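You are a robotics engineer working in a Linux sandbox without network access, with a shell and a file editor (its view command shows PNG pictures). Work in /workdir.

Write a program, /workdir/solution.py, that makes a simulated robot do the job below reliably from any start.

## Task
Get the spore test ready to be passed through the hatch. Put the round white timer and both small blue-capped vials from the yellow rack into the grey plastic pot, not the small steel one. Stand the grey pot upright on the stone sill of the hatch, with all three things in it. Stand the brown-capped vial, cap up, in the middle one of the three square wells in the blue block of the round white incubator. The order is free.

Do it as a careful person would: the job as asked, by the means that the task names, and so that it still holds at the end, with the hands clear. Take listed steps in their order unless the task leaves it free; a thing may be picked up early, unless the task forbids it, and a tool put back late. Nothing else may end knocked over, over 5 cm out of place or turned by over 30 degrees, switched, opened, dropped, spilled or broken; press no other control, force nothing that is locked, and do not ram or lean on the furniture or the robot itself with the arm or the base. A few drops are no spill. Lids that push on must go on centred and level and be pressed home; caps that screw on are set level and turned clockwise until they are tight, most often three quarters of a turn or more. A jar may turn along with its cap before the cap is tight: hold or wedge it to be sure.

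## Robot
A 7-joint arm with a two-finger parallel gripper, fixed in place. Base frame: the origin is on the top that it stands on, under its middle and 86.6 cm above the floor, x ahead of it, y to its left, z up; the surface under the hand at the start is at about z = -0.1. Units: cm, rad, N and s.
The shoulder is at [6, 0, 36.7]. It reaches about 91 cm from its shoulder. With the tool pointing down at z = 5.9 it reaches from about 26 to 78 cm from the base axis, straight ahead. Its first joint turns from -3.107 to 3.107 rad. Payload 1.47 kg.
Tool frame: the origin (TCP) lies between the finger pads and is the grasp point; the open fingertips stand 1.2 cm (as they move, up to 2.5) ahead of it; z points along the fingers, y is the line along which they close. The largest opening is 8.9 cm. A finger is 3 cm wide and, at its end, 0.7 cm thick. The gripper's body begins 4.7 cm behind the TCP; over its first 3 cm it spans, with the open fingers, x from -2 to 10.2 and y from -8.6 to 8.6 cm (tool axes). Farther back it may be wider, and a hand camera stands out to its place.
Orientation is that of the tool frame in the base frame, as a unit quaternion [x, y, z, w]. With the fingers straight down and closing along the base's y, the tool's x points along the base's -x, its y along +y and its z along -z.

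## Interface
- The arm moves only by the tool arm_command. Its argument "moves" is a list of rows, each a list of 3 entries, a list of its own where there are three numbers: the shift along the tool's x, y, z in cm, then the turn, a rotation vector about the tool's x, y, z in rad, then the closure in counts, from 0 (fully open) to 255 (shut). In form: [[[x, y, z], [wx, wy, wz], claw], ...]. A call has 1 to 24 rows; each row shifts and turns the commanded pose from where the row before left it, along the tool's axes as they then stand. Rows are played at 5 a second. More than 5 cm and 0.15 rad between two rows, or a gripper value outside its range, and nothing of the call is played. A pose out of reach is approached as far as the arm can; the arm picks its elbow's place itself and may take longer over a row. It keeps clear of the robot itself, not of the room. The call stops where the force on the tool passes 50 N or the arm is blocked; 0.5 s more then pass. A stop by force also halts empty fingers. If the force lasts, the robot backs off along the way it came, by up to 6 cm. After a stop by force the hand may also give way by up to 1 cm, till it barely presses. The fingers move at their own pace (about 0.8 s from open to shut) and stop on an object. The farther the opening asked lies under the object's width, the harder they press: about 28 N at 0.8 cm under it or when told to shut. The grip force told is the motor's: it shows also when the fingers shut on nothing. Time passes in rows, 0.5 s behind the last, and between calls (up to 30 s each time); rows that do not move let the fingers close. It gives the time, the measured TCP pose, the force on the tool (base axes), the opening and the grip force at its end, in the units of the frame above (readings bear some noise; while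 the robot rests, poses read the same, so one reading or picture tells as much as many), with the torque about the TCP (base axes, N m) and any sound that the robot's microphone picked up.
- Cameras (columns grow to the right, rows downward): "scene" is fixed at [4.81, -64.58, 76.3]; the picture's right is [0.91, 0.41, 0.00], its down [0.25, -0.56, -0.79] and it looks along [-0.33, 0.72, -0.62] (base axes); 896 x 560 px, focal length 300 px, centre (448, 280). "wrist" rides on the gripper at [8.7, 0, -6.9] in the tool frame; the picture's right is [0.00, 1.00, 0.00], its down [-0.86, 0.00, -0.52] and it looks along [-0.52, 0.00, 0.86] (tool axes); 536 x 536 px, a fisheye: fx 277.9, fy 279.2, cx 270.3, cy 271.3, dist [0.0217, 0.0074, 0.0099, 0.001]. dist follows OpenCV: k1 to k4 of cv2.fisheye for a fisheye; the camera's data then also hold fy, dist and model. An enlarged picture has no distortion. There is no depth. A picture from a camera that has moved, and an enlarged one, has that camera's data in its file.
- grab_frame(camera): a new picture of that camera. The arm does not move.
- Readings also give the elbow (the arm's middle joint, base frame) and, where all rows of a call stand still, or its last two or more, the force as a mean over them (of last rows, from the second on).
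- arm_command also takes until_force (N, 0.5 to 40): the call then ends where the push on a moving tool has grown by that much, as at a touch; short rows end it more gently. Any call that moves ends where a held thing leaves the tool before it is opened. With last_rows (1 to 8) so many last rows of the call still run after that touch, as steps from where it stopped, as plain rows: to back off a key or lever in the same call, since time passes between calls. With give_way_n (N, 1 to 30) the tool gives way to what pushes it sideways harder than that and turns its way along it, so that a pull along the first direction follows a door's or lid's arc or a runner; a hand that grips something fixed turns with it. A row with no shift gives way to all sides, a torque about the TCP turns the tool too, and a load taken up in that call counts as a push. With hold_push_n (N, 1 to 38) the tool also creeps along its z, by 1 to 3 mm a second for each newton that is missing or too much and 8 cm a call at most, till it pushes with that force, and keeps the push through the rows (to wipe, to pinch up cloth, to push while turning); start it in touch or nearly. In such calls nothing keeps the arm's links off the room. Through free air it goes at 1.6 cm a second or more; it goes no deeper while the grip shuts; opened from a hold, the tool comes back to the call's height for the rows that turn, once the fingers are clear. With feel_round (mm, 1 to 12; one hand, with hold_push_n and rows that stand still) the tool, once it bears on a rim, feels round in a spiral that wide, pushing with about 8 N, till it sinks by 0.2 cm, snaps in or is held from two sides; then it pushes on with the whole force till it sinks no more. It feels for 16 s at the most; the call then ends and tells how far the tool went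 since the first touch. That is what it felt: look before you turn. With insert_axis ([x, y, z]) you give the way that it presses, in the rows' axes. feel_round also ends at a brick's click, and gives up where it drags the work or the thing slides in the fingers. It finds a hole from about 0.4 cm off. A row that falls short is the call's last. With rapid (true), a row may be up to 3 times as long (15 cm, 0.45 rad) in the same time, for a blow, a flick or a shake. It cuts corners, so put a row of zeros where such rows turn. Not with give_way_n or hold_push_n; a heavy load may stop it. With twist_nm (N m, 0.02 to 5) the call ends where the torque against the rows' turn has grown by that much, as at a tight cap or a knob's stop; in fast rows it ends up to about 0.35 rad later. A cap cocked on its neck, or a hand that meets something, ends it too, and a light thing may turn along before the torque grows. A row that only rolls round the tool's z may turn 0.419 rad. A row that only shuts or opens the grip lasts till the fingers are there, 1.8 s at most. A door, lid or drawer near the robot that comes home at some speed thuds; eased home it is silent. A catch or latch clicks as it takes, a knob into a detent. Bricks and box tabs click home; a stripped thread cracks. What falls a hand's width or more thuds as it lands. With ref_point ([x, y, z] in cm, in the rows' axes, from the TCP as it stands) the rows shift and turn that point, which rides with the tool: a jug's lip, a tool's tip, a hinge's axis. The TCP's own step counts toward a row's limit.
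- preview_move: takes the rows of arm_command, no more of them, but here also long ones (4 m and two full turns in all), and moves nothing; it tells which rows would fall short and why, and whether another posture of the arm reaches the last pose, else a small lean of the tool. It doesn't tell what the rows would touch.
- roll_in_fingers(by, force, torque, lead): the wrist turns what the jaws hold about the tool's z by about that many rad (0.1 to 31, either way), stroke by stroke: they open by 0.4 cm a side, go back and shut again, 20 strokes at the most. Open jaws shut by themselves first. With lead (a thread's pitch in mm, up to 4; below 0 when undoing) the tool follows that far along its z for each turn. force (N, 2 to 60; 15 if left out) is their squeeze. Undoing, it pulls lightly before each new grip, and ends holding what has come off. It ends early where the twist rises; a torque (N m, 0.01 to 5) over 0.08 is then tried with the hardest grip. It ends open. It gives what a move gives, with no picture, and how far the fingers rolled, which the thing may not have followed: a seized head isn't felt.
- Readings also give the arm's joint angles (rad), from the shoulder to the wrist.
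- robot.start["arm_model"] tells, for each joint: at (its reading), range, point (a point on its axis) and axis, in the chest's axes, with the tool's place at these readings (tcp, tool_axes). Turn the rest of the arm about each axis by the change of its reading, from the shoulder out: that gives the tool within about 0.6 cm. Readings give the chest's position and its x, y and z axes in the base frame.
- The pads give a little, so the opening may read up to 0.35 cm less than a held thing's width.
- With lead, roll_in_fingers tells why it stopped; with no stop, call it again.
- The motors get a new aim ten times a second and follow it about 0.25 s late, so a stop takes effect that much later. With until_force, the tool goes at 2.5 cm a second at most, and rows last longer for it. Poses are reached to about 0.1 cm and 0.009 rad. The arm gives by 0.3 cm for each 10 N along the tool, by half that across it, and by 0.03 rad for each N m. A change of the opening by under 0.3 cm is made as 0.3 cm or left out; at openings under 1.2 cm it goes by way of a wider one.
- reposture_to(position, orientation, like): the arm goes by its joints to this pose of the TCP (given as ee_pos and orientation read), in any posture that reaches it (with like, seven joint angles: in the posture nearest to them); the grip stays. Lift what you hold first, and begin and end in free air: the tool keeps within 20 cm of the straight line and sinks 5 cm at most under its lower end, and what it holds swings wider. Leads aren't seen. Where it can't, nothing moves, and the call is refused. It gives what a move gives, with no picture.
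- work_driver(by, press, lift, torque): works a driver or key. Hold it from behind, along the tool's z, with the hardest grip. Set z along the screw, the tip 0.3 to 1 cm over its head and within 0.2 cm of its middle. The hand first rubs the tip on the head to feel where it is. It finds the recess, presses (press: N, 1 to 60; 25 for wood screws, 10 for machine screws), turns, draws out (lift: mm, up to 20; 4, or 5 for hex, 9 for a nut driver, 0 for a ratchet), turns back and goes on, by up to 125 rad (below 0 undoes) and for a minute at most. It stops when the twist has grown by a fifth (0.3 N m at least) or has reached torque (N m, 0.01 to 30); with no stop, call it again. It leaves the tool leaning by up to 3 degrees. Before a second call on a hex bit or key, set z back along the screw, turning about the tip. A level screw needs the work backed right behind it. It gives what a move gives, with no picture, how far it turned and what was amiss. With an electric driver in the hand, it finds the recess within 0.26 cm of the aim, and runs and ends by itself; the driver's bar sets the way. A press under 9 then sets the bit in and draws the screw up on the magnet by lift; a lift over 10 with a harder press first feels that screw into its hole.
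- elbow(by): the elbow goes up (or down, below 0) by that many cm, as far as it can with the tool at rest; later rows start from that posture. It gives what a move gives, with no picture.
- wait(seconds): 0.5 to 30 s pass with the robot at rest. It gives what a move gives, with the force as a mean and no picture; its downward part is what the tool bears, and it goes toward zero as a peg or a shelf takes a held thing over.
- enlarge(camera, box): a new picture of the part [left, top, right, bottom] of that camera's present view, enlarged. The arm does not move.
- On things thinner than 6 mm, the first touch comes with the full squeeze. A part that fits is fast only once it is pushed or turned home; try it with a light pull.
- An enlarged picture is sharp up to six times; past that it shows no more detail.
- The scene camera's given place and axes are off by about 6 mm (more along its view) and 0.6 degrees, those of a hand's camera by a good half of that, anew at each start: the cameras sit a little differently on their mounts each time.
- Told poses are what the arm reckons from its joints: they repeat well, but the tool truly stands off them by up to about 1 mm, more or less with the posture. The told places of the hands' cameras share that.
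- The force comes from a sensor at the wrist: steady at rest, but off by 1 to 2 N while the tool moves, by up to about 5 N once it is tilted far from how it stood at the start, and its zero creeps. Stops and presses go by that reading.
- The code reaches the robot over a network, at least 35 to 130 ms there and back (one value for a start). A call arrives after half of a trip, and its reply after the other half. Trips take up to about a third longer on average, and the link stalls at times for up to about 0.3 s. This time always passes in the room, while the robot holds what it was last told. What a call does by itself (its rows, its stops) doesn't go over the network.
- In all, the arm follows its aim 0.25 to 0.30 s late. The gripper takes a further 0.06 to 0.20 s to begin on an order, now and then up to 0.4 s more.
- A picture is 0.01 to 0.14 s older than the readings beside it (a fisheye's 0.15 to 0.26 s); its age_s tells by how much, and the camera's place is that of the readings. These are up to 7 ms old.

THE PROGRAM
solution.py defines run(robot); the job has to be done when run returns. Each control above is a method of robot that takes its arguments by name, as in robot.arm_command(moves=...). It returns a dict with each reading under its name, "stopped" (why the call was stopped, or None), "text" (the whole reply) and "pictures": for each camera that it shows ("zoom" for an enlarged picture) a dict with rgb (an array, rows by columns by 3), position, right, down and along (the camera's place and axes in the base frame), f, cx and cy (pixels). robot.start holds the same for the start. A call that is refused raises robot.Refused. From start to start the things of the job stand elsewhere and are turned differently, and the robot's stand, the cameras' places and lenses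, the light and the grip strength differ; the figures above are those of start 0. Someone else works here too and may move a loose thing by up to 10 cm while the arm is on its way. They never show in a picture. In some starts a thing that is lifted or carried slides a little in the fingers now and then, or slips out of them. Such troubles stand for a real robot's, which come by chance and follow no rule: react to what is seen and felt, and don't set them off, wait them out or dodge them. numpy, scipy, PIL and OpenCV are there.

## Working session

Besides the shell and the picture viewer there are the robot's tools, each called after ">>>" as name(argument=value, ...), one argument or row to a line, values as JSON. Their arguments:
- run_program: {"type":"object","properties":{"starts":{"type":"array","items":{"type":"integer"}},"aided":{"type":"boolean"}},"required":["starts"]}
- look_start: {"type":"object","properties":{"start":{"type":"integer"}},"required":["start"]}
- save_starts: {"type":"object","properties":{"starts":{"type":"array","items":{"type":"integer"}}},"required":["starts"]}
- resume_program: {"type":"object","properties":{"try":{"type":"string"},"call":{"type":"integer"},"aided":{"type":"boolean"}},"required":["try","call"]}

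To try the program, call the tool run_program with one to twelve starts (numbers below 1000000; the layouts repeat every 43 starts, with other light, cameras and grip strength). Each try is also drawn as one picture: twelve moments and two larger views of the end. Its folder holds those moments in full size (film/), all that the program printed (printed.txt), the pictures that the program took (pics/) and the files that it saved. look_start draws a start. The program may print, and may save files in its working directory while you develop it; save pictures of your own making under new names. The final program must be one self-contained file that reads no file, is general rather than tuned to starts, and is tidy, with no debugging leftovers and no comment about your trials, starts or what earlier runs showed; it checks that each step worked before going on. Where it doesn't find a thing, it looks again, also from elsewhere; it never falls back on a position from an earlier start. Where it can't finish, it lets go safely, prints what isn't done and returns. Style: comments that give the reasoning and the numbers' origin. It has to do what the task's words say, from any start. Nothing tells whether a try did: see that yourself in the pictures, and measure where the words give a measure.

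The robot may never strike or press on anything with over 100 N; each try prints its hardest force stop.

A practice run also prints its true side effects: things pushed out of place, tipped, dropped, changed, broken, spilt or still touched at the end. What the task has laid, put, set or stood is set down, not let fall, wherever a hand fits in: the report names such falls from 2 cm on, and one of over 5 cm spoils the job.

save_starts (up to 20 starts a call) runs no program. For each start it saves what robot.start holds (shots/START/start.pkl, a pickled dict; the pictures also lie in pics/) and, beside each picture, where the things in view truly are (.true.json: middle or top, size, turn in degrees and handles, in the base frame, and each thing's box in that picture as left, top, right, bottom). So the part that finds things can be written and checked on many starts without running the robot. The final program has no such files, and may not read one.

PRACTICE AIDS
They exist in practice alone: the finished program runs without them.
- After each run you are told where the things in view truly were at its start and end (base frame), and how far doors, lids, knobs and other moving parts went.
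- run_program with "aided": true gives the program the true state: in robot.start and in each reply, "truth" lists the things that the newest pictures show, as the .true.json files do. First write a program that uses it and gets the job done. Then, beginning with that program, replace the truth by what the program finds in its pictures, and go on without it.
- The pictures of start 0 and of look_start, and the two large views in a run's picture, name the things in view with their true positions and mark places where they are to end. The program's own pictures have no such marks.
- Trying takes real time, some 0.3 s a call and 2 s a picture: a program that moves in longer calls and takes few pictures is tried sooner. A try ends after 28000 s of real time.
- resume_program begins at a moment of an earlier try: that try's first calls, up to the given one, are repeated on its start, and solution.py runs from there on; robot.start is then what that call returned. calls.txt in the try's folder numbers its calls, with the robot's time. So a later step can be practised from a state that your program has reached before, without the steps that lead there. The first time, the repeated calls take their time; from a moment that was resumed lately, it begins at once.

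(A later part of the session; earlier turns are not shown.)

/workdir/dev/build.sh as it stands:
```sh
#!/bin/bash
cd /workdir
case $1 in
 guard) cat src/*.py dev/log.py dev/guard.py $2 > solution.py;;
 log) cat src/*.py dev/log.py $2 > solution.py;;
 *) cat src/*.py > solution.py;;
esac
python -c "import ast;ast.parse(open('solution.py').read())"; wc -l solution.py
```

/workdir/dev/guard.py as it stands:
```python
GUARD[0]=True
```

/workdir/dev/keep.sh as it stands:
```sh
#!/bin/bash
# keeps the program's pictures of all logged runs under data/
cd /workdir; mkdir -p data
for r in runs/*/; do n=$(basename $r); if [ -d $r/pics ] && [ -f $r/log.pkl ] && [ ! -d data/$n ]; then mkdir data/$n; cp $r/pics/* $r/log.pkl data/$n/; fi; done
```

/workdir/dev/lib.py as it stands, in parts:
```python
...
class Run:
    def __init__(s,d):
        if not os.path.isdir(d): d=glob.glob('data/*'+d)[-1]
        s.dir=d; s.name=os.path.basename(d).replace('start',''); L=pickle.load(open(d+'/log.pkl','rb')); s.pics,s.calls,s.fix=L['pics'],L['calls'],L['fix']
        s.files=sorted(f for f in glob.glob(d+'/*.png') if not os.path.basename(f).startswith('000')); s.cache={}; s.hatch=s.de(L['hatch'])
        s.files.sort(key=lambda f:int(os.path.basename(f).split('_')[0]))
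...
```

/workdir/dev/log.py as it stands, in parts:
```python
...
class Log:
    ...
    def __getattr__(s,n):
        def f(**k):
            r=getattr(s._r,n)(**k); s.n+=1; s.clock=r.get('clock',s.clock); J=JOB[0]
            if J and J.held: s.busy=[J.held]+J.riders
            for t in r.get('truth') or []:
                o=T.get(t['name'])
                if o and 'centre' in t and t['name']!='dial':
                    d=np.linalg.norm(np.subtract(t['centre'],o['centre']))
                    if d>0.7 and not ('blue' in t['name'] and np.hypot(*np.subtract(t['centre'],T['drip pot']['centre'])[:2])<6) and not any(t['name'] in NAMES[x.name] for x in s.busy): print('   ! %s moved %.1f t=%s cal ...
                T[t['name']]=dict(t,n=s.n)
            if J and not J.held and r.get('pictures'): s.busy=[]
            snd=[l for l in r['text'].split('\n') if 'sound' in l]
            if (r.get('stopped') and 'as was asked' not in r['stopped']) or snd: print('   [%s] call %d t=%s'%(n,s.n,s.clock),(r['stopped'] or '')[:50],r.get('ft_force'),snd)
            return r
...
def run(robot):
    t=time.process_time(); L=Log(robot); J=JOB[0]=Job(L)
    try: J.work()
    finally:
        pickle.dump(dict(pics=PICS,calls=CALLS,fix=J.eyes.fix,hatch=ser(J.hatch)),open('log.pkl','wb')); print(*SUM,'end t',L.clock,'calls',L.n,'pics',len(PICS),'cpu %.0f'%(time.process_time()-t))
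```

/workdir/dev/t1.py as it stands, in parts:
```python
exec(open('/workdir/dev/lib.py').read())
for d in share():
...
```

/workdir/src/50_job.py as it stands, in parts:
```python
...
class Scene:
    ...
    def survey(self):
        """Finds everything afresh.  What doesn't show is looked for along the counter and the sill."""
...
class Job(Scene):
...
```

>>> run_program(
  starts=[51,53,54,55,56,57],
  aided=true,
)

```text
start 51: the program ran to its end; ended at 944 s after 584 calls; force stops 0; side effects: none; picture: runs/018_start51/film.png
truly, at the start (base frame, cm): kitchen timer middle [15.5, -27.8, 1.3], turned -138.0 degrees; drip pot middle [45.5, -20.4, 2.6], turned 26.0 degrees; blue-capped control spore vial middle [35.4, -44.6, 3.0], turned -45.0 degrees; blue-capped processed spore vial middle [38.4, -47.5, 3.0], turned -45.0 degrees; hatch sill top [40.0, 21.1, 7.4], turned -45.0 degrees; brown-capped processed spore vial middle [32.4, -41.6, 3.0], turned -45.0 degrees; incubator middle well top [69.5, -55.7, 3.6], turned -45.0 degrees; dial middle [15.5, -27.8, 4.4], turned to 0.0 degrees (shut 0.0, open 355.0); hatch right bolt middle [60.0, -14.4, 56.9], slid to 0.0 (shut 0.0, open 4.0); gallipot middle [58.8, -33.9, 1.8], turned -45.0 degrees; vial rack middle [36.9, -46.1, 1.1], turned -45.0 degrees
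truly, at the end (base frame, cm): kitchen timer middle [55.1, 7.1, 9.5], turned -146.0 degrees; drip pot middle [55.3, 5.7, 10.4], turned -10.0 degrees; hatch sill top [40.0, 21.1, 7.4], turned -45.0 degrees; brown-capped processed spore vial middle [69.5, -55.7, 6.4], turned -63.0 degrees; incubator middle well top [69.5, -55.7, 3.6], turned -45.0 degrees; vial rack middle [33.5, -49.3, 1.1], turned -64.0 degrees; gallipot middle [58.8, -33.9, 1.8], turned -45.0 degrees
truly, parts that move: dial turns from 0 (shut) to 355 (open) degrees: 0 at the start, 0 to 0.8 on the way, 0.8 at the end; hatch right bolt slides from 0 (shut) to 40 (open) mm: 0 at the start, 0 to 0 on the way, 0 at the end; hatch left bolt slides from 0 (shut) to 40 (open) mm: 0 at the start, 0 to 0 on the way, 0 at the end
faults {'brown-capped vial': 'lift', 'blue-capped vial': 'transit'}
   ! drip pot moved 7.0 t=50.7 call 33 [41.5, -26.1, 2.6] 0
   ! drip pot moved 5.3 t=63.0 call 41 [46.2, -23.7, 2.6] 0
   ! blue-capped control spore vial moved 3.0 t=107.4 call 64 [33.6, -47.0, 3.0] 0
   ! blue-capped processed spore vial moved 4.4 t=107.4 call 64 [35.8, -51.0, 3.0] 19
   ! brown-capped processed spore vial moved 2.1 t=107.4 call 64 [31.4, -43.4, 3.0] 0
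   ! vial rack moved 3.3 t=107.4 call 64 [34.8, -48.7, 1.1] 0
   ! blue-capped processed spore vial moved 1.6 t=117.4 call 69 [36.4, -49.5, 3.0] 20
  MISS fit_vial  blue-capped pr 13 none
Looking again: a move didn't get there (refused).
   ! blue-capped control spore vial moved 4.1 t=248.5 call 142 [32.1, -50.2, 3.0] 1
   ! blue-capped processed spore vial moved 5.9 t=248.5 call 142 [33.6, -54.7, 3.0] 20
   ! brown-capped processed spore vial moved 3.6 t=248.5 call 142 [30.5, -46.4, 3.0] 0
   ! vial rack moved 4.7 t=248.5 call 142 [32.9, -52.3, 1.1] 0
   ! blue-capped control spore vial moved 3.0 t=257.6 call 147 [32.6, -47.3, 3.0] 0
   ! blue-capped processed spore vial moved 4.1 t=257.6 call 147 [34.6, -50.7, 3.0] 20
   ! brown-capped processed spore vial moved 2.9 t=257.6 call 147 [30.8, -43.5, 3.0] 0
   ! vial rack moved 3.1 t=257.6 call 147 [33.5, -49.3, 1.1] 0
  MISS fit_vial  blue-capped pr 26 none
Looking again: a move didn't get there (refused).
  MISS fit_vial  blue-capped co 39 [ 1.99 -3.4  -0.16]
INJECT brown-capped vial lift at [ 30.29 -42.57  12.26] call 242
Looking again: lifting the brown-capped vial failed (injected).
  MISS fit_vial  blue-capped co 54 [ 1.99 -3.42 -0.18]
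INJECT blue-capped vial transit! at [ 40.55 -41.53  13.65] call 374
Looking again: injected.
  MISS find_nea put drip pot 83 [-0.14  0.01 -0.33]
  MISS find_nea move blue-capped pr 84 [-0.2   0.04 -0.29]
   ! kitchen timer moved 0.7 t=858.7 call 518 [44.6, -23.2, 1.7] 0
   ! drip pot moved 0.7 t=858.7 call 518 [45.8, -23.8, 2.6] 0
dz5.76; brown 1.18 dz-0.07; timer 6.10 dz0.14; blue- 1.18 dz6.66; blue- 1.15 dz0.22; blue- 1.26 dz0.13; blue- 1.26 dz0.49; grey  0.44 dz-0.04; end t 944.5 calls 576 pics 135 cpu 119

start 53: the program ran to its end; ended at 627 s after 388 calls; force stops 0; side effects: none; picture: runs/018_start53/film.png
truly, at the start (base frame, cm): kitchen timer middle [16.3, -15.1, 1.3], turned -138.0 degrees; drip pot middle [41.3, -6.1, 2.6], turned 102.0 degrees; blue-capped control spore vial middle [38.9, -32.4, 3.0], turned -43.0 degrees; blue-capped processed spore vial middle [41.9, -35.3, 3.0], turned -43.0 degrees; hatch sill top [41.4, 33.4, 7.4], turned -43.0 degrees; brown-capped processed spore vial middle [35.8, -29.5, 3.0], turned -43.0 degrees; incubator middle well top [73.3, -42.5, 3.6], turned -43.0 degrees; dial middle [16.3, -15.1, 4.4], turned to 0.0 degrees (shut 0.0, open 355.0); vial rack middle [40.4, -33.8, 1.1], turned -43.0 degrees
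truly, at the end (base frame, cm): kitchen timer middle [57.0, 18.2, 9.5], turned -132.0 degrees; drip pot middle [57.9, 17.2, 10.4], turned 52.0 degrees; hatch sill top [41.4, 33.4, 7.4], turned -43.0 degrees; brown-capped processed spore vial middle [73.2, -42.6, 6.4], turned -6.0 degrees; incubator middle well top [73.3, -42.5, 3.6], turned -43.0 degrees; vial rack middle [40.4, -33.9, 1.1], turned -43.0 degrees; gallipot middle [61.9, -21.0, 1.8], turned -43.0 degrees
truly, parts that move: dial turns from 0 (shut) to 355 (open) degrees: 0 at the start, 0 to 0.3 on the way, 0.3 at the end
faults {'brown-capped vial': 'lift', 'blue-capped vial': 'lift'}
INJECT brown-capped vial lift at [ 35.13 -28.73  10.49] call 80
Looking again: lifting the brown-capped vial failed (injected).
  MISS find_nea put drip pot 35 [-0.05  0.07 -0.34]
INJECT blue-capped vial lift at [ 41.93 -35.13  10.75] call 209
Looking again: lifting the blue-capped vial failed (injected).
  MISS find_nea put drip pot 58 [-0.06  0.15 -0.45]
  MISS find_nea move blue-capped pr 59 [-0.14  0.1  -0.34]
dz4.00; brown 1.15 dz-0.09; timer 6.14 dz0.90; dz3.80; blue- 1.25 dz0.16; blue- 1.22 dz0.70; grey  0.29 dz-0.25; end t 626.6 calls 388 pics 93 cpu 72

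start 54: the program ran to its end; ended at 1379 s after 838 calls; force stops 0; side effects: vialrack was pushed out of place; picture: runs/018_start54/film.png
truly, at the start (base frame, cm): kitchen timer middle [23.9, -26.4, 0.8], turned -36.0 degrees; drip pot middle [33.7, -16.4, 2.1], turned 166.0 degrees; blue-capped control spore vial middle [37.0, -42.1, 2.5], turned -43.0 degrees; blue-capped processed spore vial middle [40.1, -44.9, 2.5], turned -43.0 degrees; hatch sill top [39.4, 23.8, 6.9], turned -43.0 degrees; brown-capped processed spore vial middle [34.0, -39.2, 2.5], turned -43.0 degrees; incubator middle well top [71.5, -52.1, 3.1], turned -43.0 degrees; hatch right bolt middle [60.6, -11.1, 56.3], slid to 0.0 (shut 0.0, open 4.0); dial middle [23.9, -26.4, 3.9], turned to 0.0 degrees (shut 0.0, open 355.0); gallipot middle [60.0, -30.6, 1.3], turned -43.0 degrees
truly, at the end (base frame, cm): kitchen timer middle [56.2, 8.8, 9.0], turned -107.0 degrees; drip pot middle [55.6, 7.6, 9.9], turned 84.0 degrees; blue-capped control spore vial middle [57.9, 5.4, 7.8], turned -47.0 degrees; hatch sill top [39.4, 23.8, 6.9], turned -43.0 degrees; brown-capped processed spore vial middle [71.3, -51.9, 5.9], turned 112.0 degrees; incubator middle well top [71.4, -52.0, 3.1], turned -43.0 degrees; vial rack middle [33.8, -48.7, 0.6], turned -51.0 degrees; gallipot middle [60.0, -30.6, 1.3], turned -43.0 degrees
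truly, parts that move: hatch right bolt slides from 0 (shut) to 40 (open) mm: 0 at the start, 0 to 0 on the way, 0 at the end; dial turns from 0 (shut) to 355 (open) degrees: 0 at the start, 0 to 0.3 on the way, 0.3 at the end
e vial moved 1.1 t=117.2 call 66 [29.6, -47.5, 2.5] 13
   ! blue-capped processed spore vial moved 2.2 t=117.2 call 66 [31.5, -51.9, 2.5] 20
   ! vial rack moved 1.6 t=117.2 call 66 [30.5, -49.6, 0.6] 0
   ! blue-capped control spore vial moved 1.6 t=142.5 call 81 [30.8, -48.5, 2.5] 13
   ! blue-capped processed spore vial moved 1.7 t=142.5 call 81 [32.9, -52.9, 2.5] 20
   ! brown-capped processed spore vial moved 1.5 t=142.5 call 81 [28.3, -45.3, 2.5] 0
   ! vial rack moved 1.6 t=142.5 call 81 [31.8, -50.6, 0.6] 0
  MISS fit_vial  blue-capped pr 15 ghost
Looking again: the brown-capped vial isn't where it was.
  MISS fit_vial  blue-capped co 29 [ 0.07 -0.52 -1.38]
INJECT brown-capped vial lift at [ 27.78 -44.49  12.04] call 185
Looking again: lifting the brown-capped vial failed (injected).
  MISS fit_vial  blue-capped co 44 [ 0.03 -0.03 -1.47]
   ! blue-capped control spore vial moved 0.8 t=439.9 call 265 [31.5, -47.7, 2.5] 20
   ! blue-capped processed spore vial moved 1.7 t=439.9 call 265 [34.4, -51.8, 2.5] 20
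   ! vial rack moved 1.3 t=439.9 call 265 [32.9, -49.7, 0.6] 0
   ! kitchen timer moved 8.8 t=478.6 call 285 [17.7, -20.1, 0.8] 0
Looking again: the timer isn't where it was.
   [arm_command] call 364 t=605.7 stopped in row 6: the held thing left the tool; th [0.2, -0.1, -1.0] []
Looking again: lifting the timer failed (stopped in row 6: the held thing left the tool; the commanded pose is now the measured one).
   ! blue-capped control spore vial moved 1.5 t=699.6 call 425 [32.5, -46.5, 2.5] 20
   ! blue-capped processed spore vial moved 1.1 t=699.6 call 425 [35.0, -50.8, 2.5] 20
   ! vial rack moved 1.4 t=699.6 call 425 [33.8, -48.7, 0.6] 0
  MISS fit_vial  blue-capped co 78 [-0.6  -0.04 -0.98]
Looking again: the blue-capped vial isn't where it was.
INJECT blue-capped vial lift at [ 34.84 -53.42  10.6 ] call 537
Looking again: lifting the blue-capped vial failed (injected).
   [arm_command] call 659 t=1092.2 stopped in row 5: the held thing left the tool; th [-0.5, -0.5, -0.6] []
Looking again: lifting the blue-capped vial failed (stopped in row 5: the held thing left the tool; the commanded pose is now the measured one).
  MISS find_nea put drip pot 139 [-0.28  0.19 -0.33]
   ! kitchen timer moved 0.9 t=1291.3 call 780 [33.2, -15.6, 1.2] 0
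dz5.94; brown 1.16 dz0.30; dz6.55; timer 6.12 dz0.19; dz4.24; blue- 5.60 dz-0.06; blue- 1.16 dz-0.13; dz5.00; blue- 1.16 dz0.02; blue- 1.24 dz0.54; grey  0.44 dz-0.11; end t 1379.0 calls 837 pics 208 cpu 165

start 55: the program ran to its end; ended at 752 s after 469 calls; force stops 0; side effects: none; picture: runs/018_start55/film.png
truly, at the start (base frame, cm): kitchen timer middle [26.0, -38.4, 1.4], turned 159.0 degrees; drip pot middle [43.0, -20.7, 2.7], turned -68.0 degrees; blue-capped control spore vial middle [37.9, -37.9, 3.0], turned -43.0 degrees; blue-capped processed spore vial middle [41.0, -40.8, 3.0], turned -43.0 degrees; hatch sill top [40.7, 27.9, 7.4], turned -43.0 degrees; brown-capped processed spore vial middle [34.8, -35.1, 3.0], turned -43.0 degrees; incubator middle well top [72.3, -48.2, 3.6], turned -43.0 degrees; dial middle [26.0, -38.4, 4.4], turned to 0.0 degrees (shut 0.0, open 355.0); vial rack middle [39.4, -39.4, 1.1], turned -43.0 degrees
truly, at the end (base frame, cm): kitchen timer middle [55.9, 12.8, 9.6], turned 174.0 degrees; drip pot middle [56.8, 12.0, 10.5], turned -82.0 degrees; blue-capped processed spore vial middle [57.6, 7.8, 10.6], turned -36.0 degrees; hatch sill top [40.7, 27.9, 7.4], turned -43.0 degrees; brown-capped processed spore vial middle [72.2, -48.2, 6.4], turned 135.0 degrees; incubator middle well top [72.3, -48.2, 3.6], turned -43.0 degrees; vial rack middle [38.9, -40.8, 1.1], turned -44.0 degrees; gallipot middle [60.9, -26.6, 1.9], turned -43.0 degrees
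truly, parts that move: dial turns from 0 (shut) to 355 (open) degrees: 0 at the start, 0 to 0.2 on the way, 0.2 at the end
faults {'brown-capped vial': 'down', 'blue-capped vial': 'transit'}
INJECT blue-capped vial transit! at [ 42.65 -37.08  13.96] call 128
Looking again: injected.
   ! blue-capped control spore vial moved 2.0 t=339.7 call 200 [37.6, -39.9, 3.0] 0
   ! vial rack moved 1.9 t=339.7 call 200 [39.1, -41.3, 1.1] 0
   ! blue-capped control spore vial moved 0.8 t=341.8 call 201 [37.2, -40.6, 3.1] 13
   [reposture_to] call 201 t=341.8 the held thing left the tool; the commanded pose i [0.5, -0.3, 0.6] []
Looking again: a move didn't get there (the held thing left the tool; the commanded pose is now the measured one).
   ! blue-capped control spore vial moved 1.4 t=411.1 call 247 [37.4, -38.9, 3.0] 20
   ! vial rack moved 0.8 t=411.1 call 247 [38.9, -40.8, 1.1] 0
  MISS fit_vial  blue-capped co 49 none
  MISS fit_vial  blue-capped pr 50 ghost
  MISS find_nea put drip pot 56 [-0.35  0.46 -0.37]
Looking again: no grip on the blue-capped vial has room.
  MISS find_nea put drip pot 72 [-0.56  0.21 -0.26]
  MISS find_nea move drip pot 76 [-0.25  0.37 -0.28]
brown 1.21 dz-0.08; timer 6.20 dz0.36; blue- 1.24 dz6.90; blue- 1.15 dz-0.18; blue- 1.24 dz1.64; blue- 1.15 dz1.00; grey  0.28 dz-0.07; end t 751.5 calls 468 pics 113 cpu 91

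start 56: the program ran to its end; ended at 454 s after 285 calls; force stops 0; side effects: none; picture: runs/018_start56/film.png
truly, at the start (base frame, cm): kitchen timer middle [27.3, 7.5, 1.3], turned 22.0 degrees; drip pot middle [43.9, 10.6, 2.6], turned -166.0 degrees; blue-capped control spore vial middle [59.1, -2.3, 3.0], turned 7.0 degrees; blue-capped processed spore vial middle [63.3, -1.8, 3.0], turned 7.0 degrees; brown-capped processed spore vial middle [55.0, -2.8, 3.0], turned 7.0 degrees; incubator middle well top [89.1, 17.4, 3.6], turned 7.0 degrees; vial rack middle [61.2, -2.0, 1.1], turned 7.0 degrees; dial middle [27.3, 7.5, 4.3], turned to 0.0 degrees (shut 0.0, open 355.0)
truly, at the end (base frame, cm): kitchen timer middle [27.3, 7.5, 1.3], turned 22.0 degrees; drip pot middle [43.3, 13.4, 2.6], turned -153.0 degrees; blue-capped control spore vial middle [62.1, -6.7, 3.0], turned 4.0 degrees; blue-capped processed spore vial middle [66.1, -5.4, 3.0], turned 7.0 degrees; hatch sill top [10.7, 42.4, 7.4], turned 7.0 degrees; brown-capped processed spore vial middle [57.7, -9.0, 3.0], turned 3.0 degrees; incubator middle well top [89.1, 17.4, 3.6], turned 7.0 degrees; dial middle [27.3, 7.5, 4.3], turned to 0.0 degrees (shut 0.0, open 355.0); vial rack middle [63.8, -6.2, 1.1], turned 27.0 degrees; gallipot middle [65.4, 22.6, 1.8], turned 7.0 degrees
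truly, parts that move: dial turns from 0 (shut) to 355 (open) degrees: 0 at the start, 0 to 0 on the way, 0 at the end; sealer jaw turns from 0 (shut) to 36 (open) degrees: 36 at the start, 36 to 36 on the way, 36 at the end
faults {'brown-capped vial': 'down', 'blue-capped vial': 'transit'}
   ! blue-capped control spore vial moved 2.7 t=63.3 call 38 [59.8, -5.1, 3.0] 15
   ! blue-capped processed spore vial moved 2.0 t=63.3 call 38 [63.5, -3.8, 3.0] 0
   ! brown-capped processed spore vial moved 3.0 t=63.3 call 38 [55.3, -5.8, 3.0] 0
   ! vial rack moved 2.3 t=63.3 call 38 [61.5, -4.3, 1.1] 0
  MISS fit_vial  brown-capped p 10 none
  MISS fit_vial  brown-capped p 11 none
  MISS fit_vial  brown-capped p 12 none
  MISS spot blue-capped cont 13
   ! blue-capped control spore vial moved 3.7 t=143.2 call 80 [61.7, -8.3, 3.0] 15
   ! blue-capped processed spore vial moved 2.7 t=143.2 call 80 [65.5, -6.5, 3.0] 19
   ! brown-capped processed spore vial moved 4.7 t=143.2 call 80 [57.1, -10.0, 3.0] 14
   ! vial rack moved 3.2 t=143.2 call 80 [63.1, -7.2, 1.1] 0
   ! blue-capped control spore vial moved 1.1 t=153.2 call 85 [60.7, -7.8, 3.0] 14
Looking again: a move didn't get there (refused).
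  MISS spot brown-capped pro 24
Looking again: a move didn't get there (refused).
  MISS spot brown-capped pro 33
Looking again: a move didn't get there (refused).
  MISS spot brown-capped pro 42
   ! blue-capped control spore vial moved 1.1 t=439.6 call 261 [62.1, -6.7, 3.0] 20
   ! blue-capped processed spore vial moved 1.1 t=439.6 call 261 [66.1, -5.4, 3.0] 19
   ! brown-capped processed spore vial moved 1.1 t=439.6 call 261 [57.7, -9.0, 3.0] 14
   ! vial rack moved 1.2 t=439.6 call 261 [63.8, -6.2, 1.1] 0
Looking again: a move didn't get there (refused).
   ! drip pot moved 2.6 t=454.1 call 269 [43.3, 13.4, 2.6] 0
Not done: the brown-capped vial wasn't found.
Not done: the blue-capped vial wasn't found.
Not done: the timer isn't in the grey pot.
Not done: the grey pot isn't standing on the sill.
end t 454.1 calls 269 pics 68 cpu 47

start 57: the program ran to its end; ended at 650 s after 397 calls; force stops 0; side effects: none; picture: runs/018_start57/film.png
truly, at the start (base frame, cm): kitchen timer middle [20.9, -5.3, 1.0], turned 163.0 degrees; drip pot middle [49.1, -7.1, 2.3], turned -130.0 degrees; blue-capped control spore vial middle [39.3, -35.4, 2.6], turned -39.0 degrees; blue-capped processed spore vial middle [42.6, -38.1, 2.6], turned -39.0 degrees; hatch sill top [37.8, 30.4, 7.0], turned -39.0 degrees; brown-capped processed spore vial middle [36.1, -32.8, 2.6], turned -39.0 degrees; incubator middle well top [74.3, -43.4, 3.2], turned -39.0 degrees; gallipot middle [61.6, -22.6, 1.5], turned -39.0 degrees; vial rack middle [41.0, -36.7, 0.7], turned -39.0 degrees; dial middle [20.9, -5.3, 4.0], turned to 0.0 degrees (shut 0.0, open 355.0)
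truly, at the end (base frame, cm): drip pot middle [54.5, 15.9, 10.1], turned -128.0 degrees; blue-capped control spore vial middle [55.7, 11.8, 10.2], turned 50.0 degrees; hatch sill top [37.8, 30.4, 7.0], turned -39.0 degrees; brown-capped processed spore vial middle [74.1, -43.3, 6.0], turned -173.0 degrees; incubator middle well top [74.3, -43.4, 3.2], turned -39.0 degrees; vial rack middle [41.0, -36.8, 0.7], turned -39.0 degrees; gallipot middle [61.6, -22.6, 1.5], turned -39.0 degrees
truly, parts that move: dial turns from 0 (shut) to 355 (open) degrees: 0 at the start, 0 to 0 on the way, 0 at the end
faults {'brown-capped vial': 'lift', 'blue-capped vial': 'lift'}
INJECT brown-capped vial lift at [ 35.23 -31.95  12.45] call 84
Looking again: lifting the brown-capped vial failed (injected).
INJECT blue-capped vial lift at [ 42.21 -37.71  10.95] call 213
Looking again: lifting the blue-capped vial failed (injected).
  MISS find_nea put drip pot 58 [-0.28  0.02 -0.25]
dz6.15; brown 1.24 dz-0.07; timer 6.20 dz0.39; dz4.34; blue- 1.16 dz-0.01; blue- 1.24 dz0.61; grey  0.28 dz-0.09; end t 649.8 calls 397 pics 93 cpu 78
```

```bash
cd /workdir && dev/keep.sh; python - <<'E'
s=open('dev/log.py').read()
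s=s.replace('''            r=getattr(s._r,n)(**k); s.n+=1;''','''            try: r=getattr(s._r,n)(**k)
            except s.Refused as e:
                MOVES.append(dict(n=s.n,name=n,args=k,refused=str(e))); print('   refused',n,s.n,str(e)[:90]); raise
            if 'joint angles' in r: MOVES.append(dict(n=s.n+1,name=n,args=k,**{x:r.get(x) for x in ('joint angles','ee_pos','orientation','stopped','ft_force','opening','clock','text')}))
            if n=='reposture_to' and not r['stopped'] and np.abs(np.subtract(r['joint angles'],k['like'])).max()>0.15: print('   POSTURE off',s.n+1,np.subtract(r['joint angles'],k['like']))
            s.n+=1;''').replace("T={};","T={}; MOVES=[];").replace("dict(pics=PICS,","dict(moves=MOVES,pics=PICS,")
open('dev/log.py','w').write(s)
s=open('dev/lib.py').read().replace("s.pics,s.calls,s.fix=","s.moves=L.get('moves'); s.pics,s.calls,s.fix="); open('dev/lib.py','w').write(s)
E
cat > /tmp/f.py <<'E'
def _w(s):
    try: s.survey()
    except Trouble as t: print(t)
Job.work=_w
E
dev/build.sh log /tmp/f.py; sed -n 30,42p runs/018_start56/calls.txt
```

```text
1666 solution.py
30 49.7 s reposture_to
31 50.8 s wait
32 50.9 s grab_frame
33 56.1 s reposture_to
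34 57.2 s wait
35 57.3 s enlarge
36 59.4 s reposture_to
37 61.4 s reposture_to
38 63.3 s reposture_to
39 65.4 s reposture_to
40 66.5 s wait
41 66.6 s enlarge
42 72.1 s reposture_to
```

>>> run_program(
  starts=[51,56],
  aided=true,
)

```text
start 51: the program ran to its end; ended at 348 s after 197 calls; force stops 0; side effects: none; picture: runs/019_start51/film.png
truly, at the start (base frame, cm): kitchen timer middle [15.5, -27.8, 1.3], turned -138.0 degrees; drip pot middle [45.5, -20.4, 2.6], turned 26.0 degrees; blue-capped control spore vial middle [35.4, -44.6, 3.0], turned -45.0 degrees; blue-capped processed spore vial middle [38.4, -47.5, 3.0], turned -45.0 degrees; hatch sill top [40.0, 21.1, 7.4], turned -45.0 degrees; brown-capped processed spore vial middle [32.4, -41.6, 3.0], turned -45.0 degrees; incubator middle well top [69.5, -55.7, 3.6], turned -45.0 degrees; dial middle [15.5, -27.8, 4.4], turned to 0.0 degrees (shut 0.0, open 355.0); hatch right bolt middle [60.0, -14.4, 56.9], slid to 0.0 (shut 0.0, open 4.0); gallipot middle [58.8, -33.9, 1.8], turned -45.0 degrees; vial rack middle [36.9, -46.1, 1.1], turned -45.0 degrees
truly, at the end (base frame, cm): kitchen timer middle [15.5, -27.8, 1.3], turned -138.0 degrees; drip pot middle [45.5, -20.4, 2.6], turned 26.0 degrees; blue-capped control spore vial middle [32.1, -45.0, 3.0], turned -85.0 degrees; blue-capped processed spore vial middle [33.8, -48.0, 3.0], turned -84.0 degrees; hatch sill top [40.0, 21.1, 7.4], turned -45.0 degrees; brown-capped processed spore vial middle [30.2, -41.3, 3.0], turned -85.0 degrees; incubator middle well top [69.5, -55.7, 3.6], turned -45.0 degrees; spore incubator middle [69.5, -55.7, 3.1], turned -45.0 degrees; gallipot middle [58.8,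 -33.9, 1.8], turned -45.0 degrees; spore incubator cord middle [82.1, -56.7, 0.2]; spore incubator plug middle [70.3, -72.0, -0.4], turned 125.0 degrees; vial rack middle [32.6, -46.7, 1.1], turned -62.0 degrees
truly, parts that move: dial turns from 0 (shut) to 355 (open) degrees: 0 at the start, 0 to 0 on the way, 0 at the end; hatch right bolt slides from 0 (shut) to 40 (open) mm: 0 at the start, 0 to 0 on the way, 0 at the end; sealer jaw turns from 0 (shut) to 36 (open) degrees: 36 at the start, 36 to 36 on the way, 36 at the end
   ! blue-capped control spore vial moved 3.1 t=105.4 call 64 [33.6, -47.1, 3.0] 0
   ! blue-capped processed spore vial moved 4.5 t=105.4 call 64 [35.8, -51.2, 3.0] 20
   ! brown-capped processed spore vial moved 2.4 t=105.4 call 64 [31.3, -43.7, 3.0] 4
   ! vial rack moved 3.5 t=105.4 call 64 [34.8, -48.9, 1.1] 0
   ! blue-capped control spore vial moved 0.8 t=115.4 call 69 [34.0, -46.4, 3.0] 0
   ! blue-capped processed spore vial moved 1.9 t=115.4 call 69 [36.4, -49.4, 3.0] 17
   ! vial rack moved 0.9 t=115.4 call 69 [35.1, -48.1, 1.1] 0
  MISS fit_vial  blue-capped pr 13 none
   ! blue-capped control spore vial moved 4.1 t=295.9 call 165 [32.3, -50.1, 3.0] 0
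   ! blue-capped processed spore vial moved 5.8 t=295.9 call 165 [33.9, -54.6, 3.0] 20
   ! brown-capped processed spore vial moved 3.8 t=295.9 call 165 [30.3, -46.4, 3.0] 0
   ! vial rack moved 4.5 t=295.9 call 165 [33.2, -52.2, 1.1] 0
   ! blue-capped control spore vial moved 2.6 t=305.2 call 170 [32.7, -47.5, 3.0] 0
   ! blue-capped processed spore vial moved 3.8 t=305.2 call 170 [34.7, -50.9, 3.0] 16
   ! brown-capped processed spore vial moved 2.6 t=305.2 call 170 [30.5, -43.8, 3.0] 0
   ! vial rack moved 2.7 t=305.2 call 170 [33.6, -49.5, 1.1] 0
  MISS fit_vial  blue-capped pr 27 none
   ! brown-capped processed spore vial moved 0.8 t=319.6 call 178 [31.2, -44.1, 3.0] 19
   ! blue-capped control spore vial moved 3.0 t=330.0 call 183 [32.1, -45.0, 3.0] 15
   ! blue-capped processed spore vial moved 3.0 t=330.0 call 183 [33.8, -48.0, 3.0] 20
   ! brown-capped processed spore vial moved 3.0 t=330.0 call 183 [30.2, -41.3, 3.0] 20
   ! vial rack moved 3.0 t=330.0 call 183 [32.6, -46.7, 1.1] 0
  MISS fit_vial  blue-capped pr 29 ghost
end t 348.1 calls 197 pics 52 cpu 77

start 56: the program ran to its end; ended at 190 s after 111 calls; force stops 0; side effects: none; picture: runs/019_start56/film.png
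truly, at the start (base frame, cm): kitchen timer middle [27.3, 7.5, 1.3], turned 22.0 degrees; drip pot middle [43.9, 10.6, 2.6], turned -166.0 degrees; blue-capped control spore vial middle [59.1, -2.3, 3.0], turned 7.0 degrees; blue-capped processed spore vial middle [63.3, -1.8, 3.0], turned 7.0 degrees; brown-capped processed spore vial middle [55.0, -2.8, 3.0], turned 7.0 degrees; incubator middle well top [89.1, 17.4, 3.6], turned 7.0 degrees; vial rack middle [61.2, -2.0, 1.1], turned 7.0 degrees; dial middle [27.3, 7.5, 4.3], turned to 0.0 degrees (shut 0.0, open 355.0)
truly, at the end (base frame, cm): kitchen timer middle [27.3, 7.5, 1.3], turned 22.0 degrees; drip pot middle [43.9, 10.6, 2.6], turned -166.0 degrees; blue-capped control spore vial middle [59.9, -5.5, 3.0], turned 25.0 degrees; blue-capped processed spore vial middle [64.0, -4.5, 3.0], turned 0.0 degrees; brown-capped processed spore vial middle [55.2, -6.7, 3.0], turned -8.0 degrees; incubator middle well top [89.1, 17.4, 3.6], turned 7.0 degrees
truly, parts that move: dial turns from 0 (shut) to 355 (open) degrees: 0 at the start, 0 to 0 on the way, 0 at the end; sealer jaw turns from 0 (shut) to 36 (open) degrees: 36 at the start, 36 to 36 on the way, 36 at the end
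   ! blue-capped control spore vial moved 3.0 t=61.6 call 38 [59.9, -5.4, 3.0] 15
   ! blue-capped processed spore vial moved 2.4 t=61.6 call 38 [63.6, -4.2, 3.0] 0
   ! brown-capped processed spore vial moved 3.3 t=61.6 call 38 [55.5, -6.1, 3.0] 0
   ! vial rack moved 2.7 t=61.6 call 38 [61.6, -4.7, 1.1] 0
  MISS fit_vial  brown-capped p 10 none
  MISS fit_vial  brown-capped p 11 none
  MISS fit_vial  brown-capped p 12 none
  MISS spot blue-capped cont 13
   ! brown-capped processed spore vial moved 1.0 t=141.7 call 80 [55.2, -6.7, 3.0] 20
  MISS fit_vial  blue-capped co 14 none
  MISS fit_vial  blue-capped pr 15 none
   refused reposture_to 106 it found no way there; nothing moved
   refused reposture_to 107 it found no way there; nothing moved
   refused reposture_to 107 it found no way there; nothing moved
   refused reposture_to 107 it found no way there; nothing moved
a move didn't get there (refused)
end t 189.9 calls 107 pics 26 cpu 23
```

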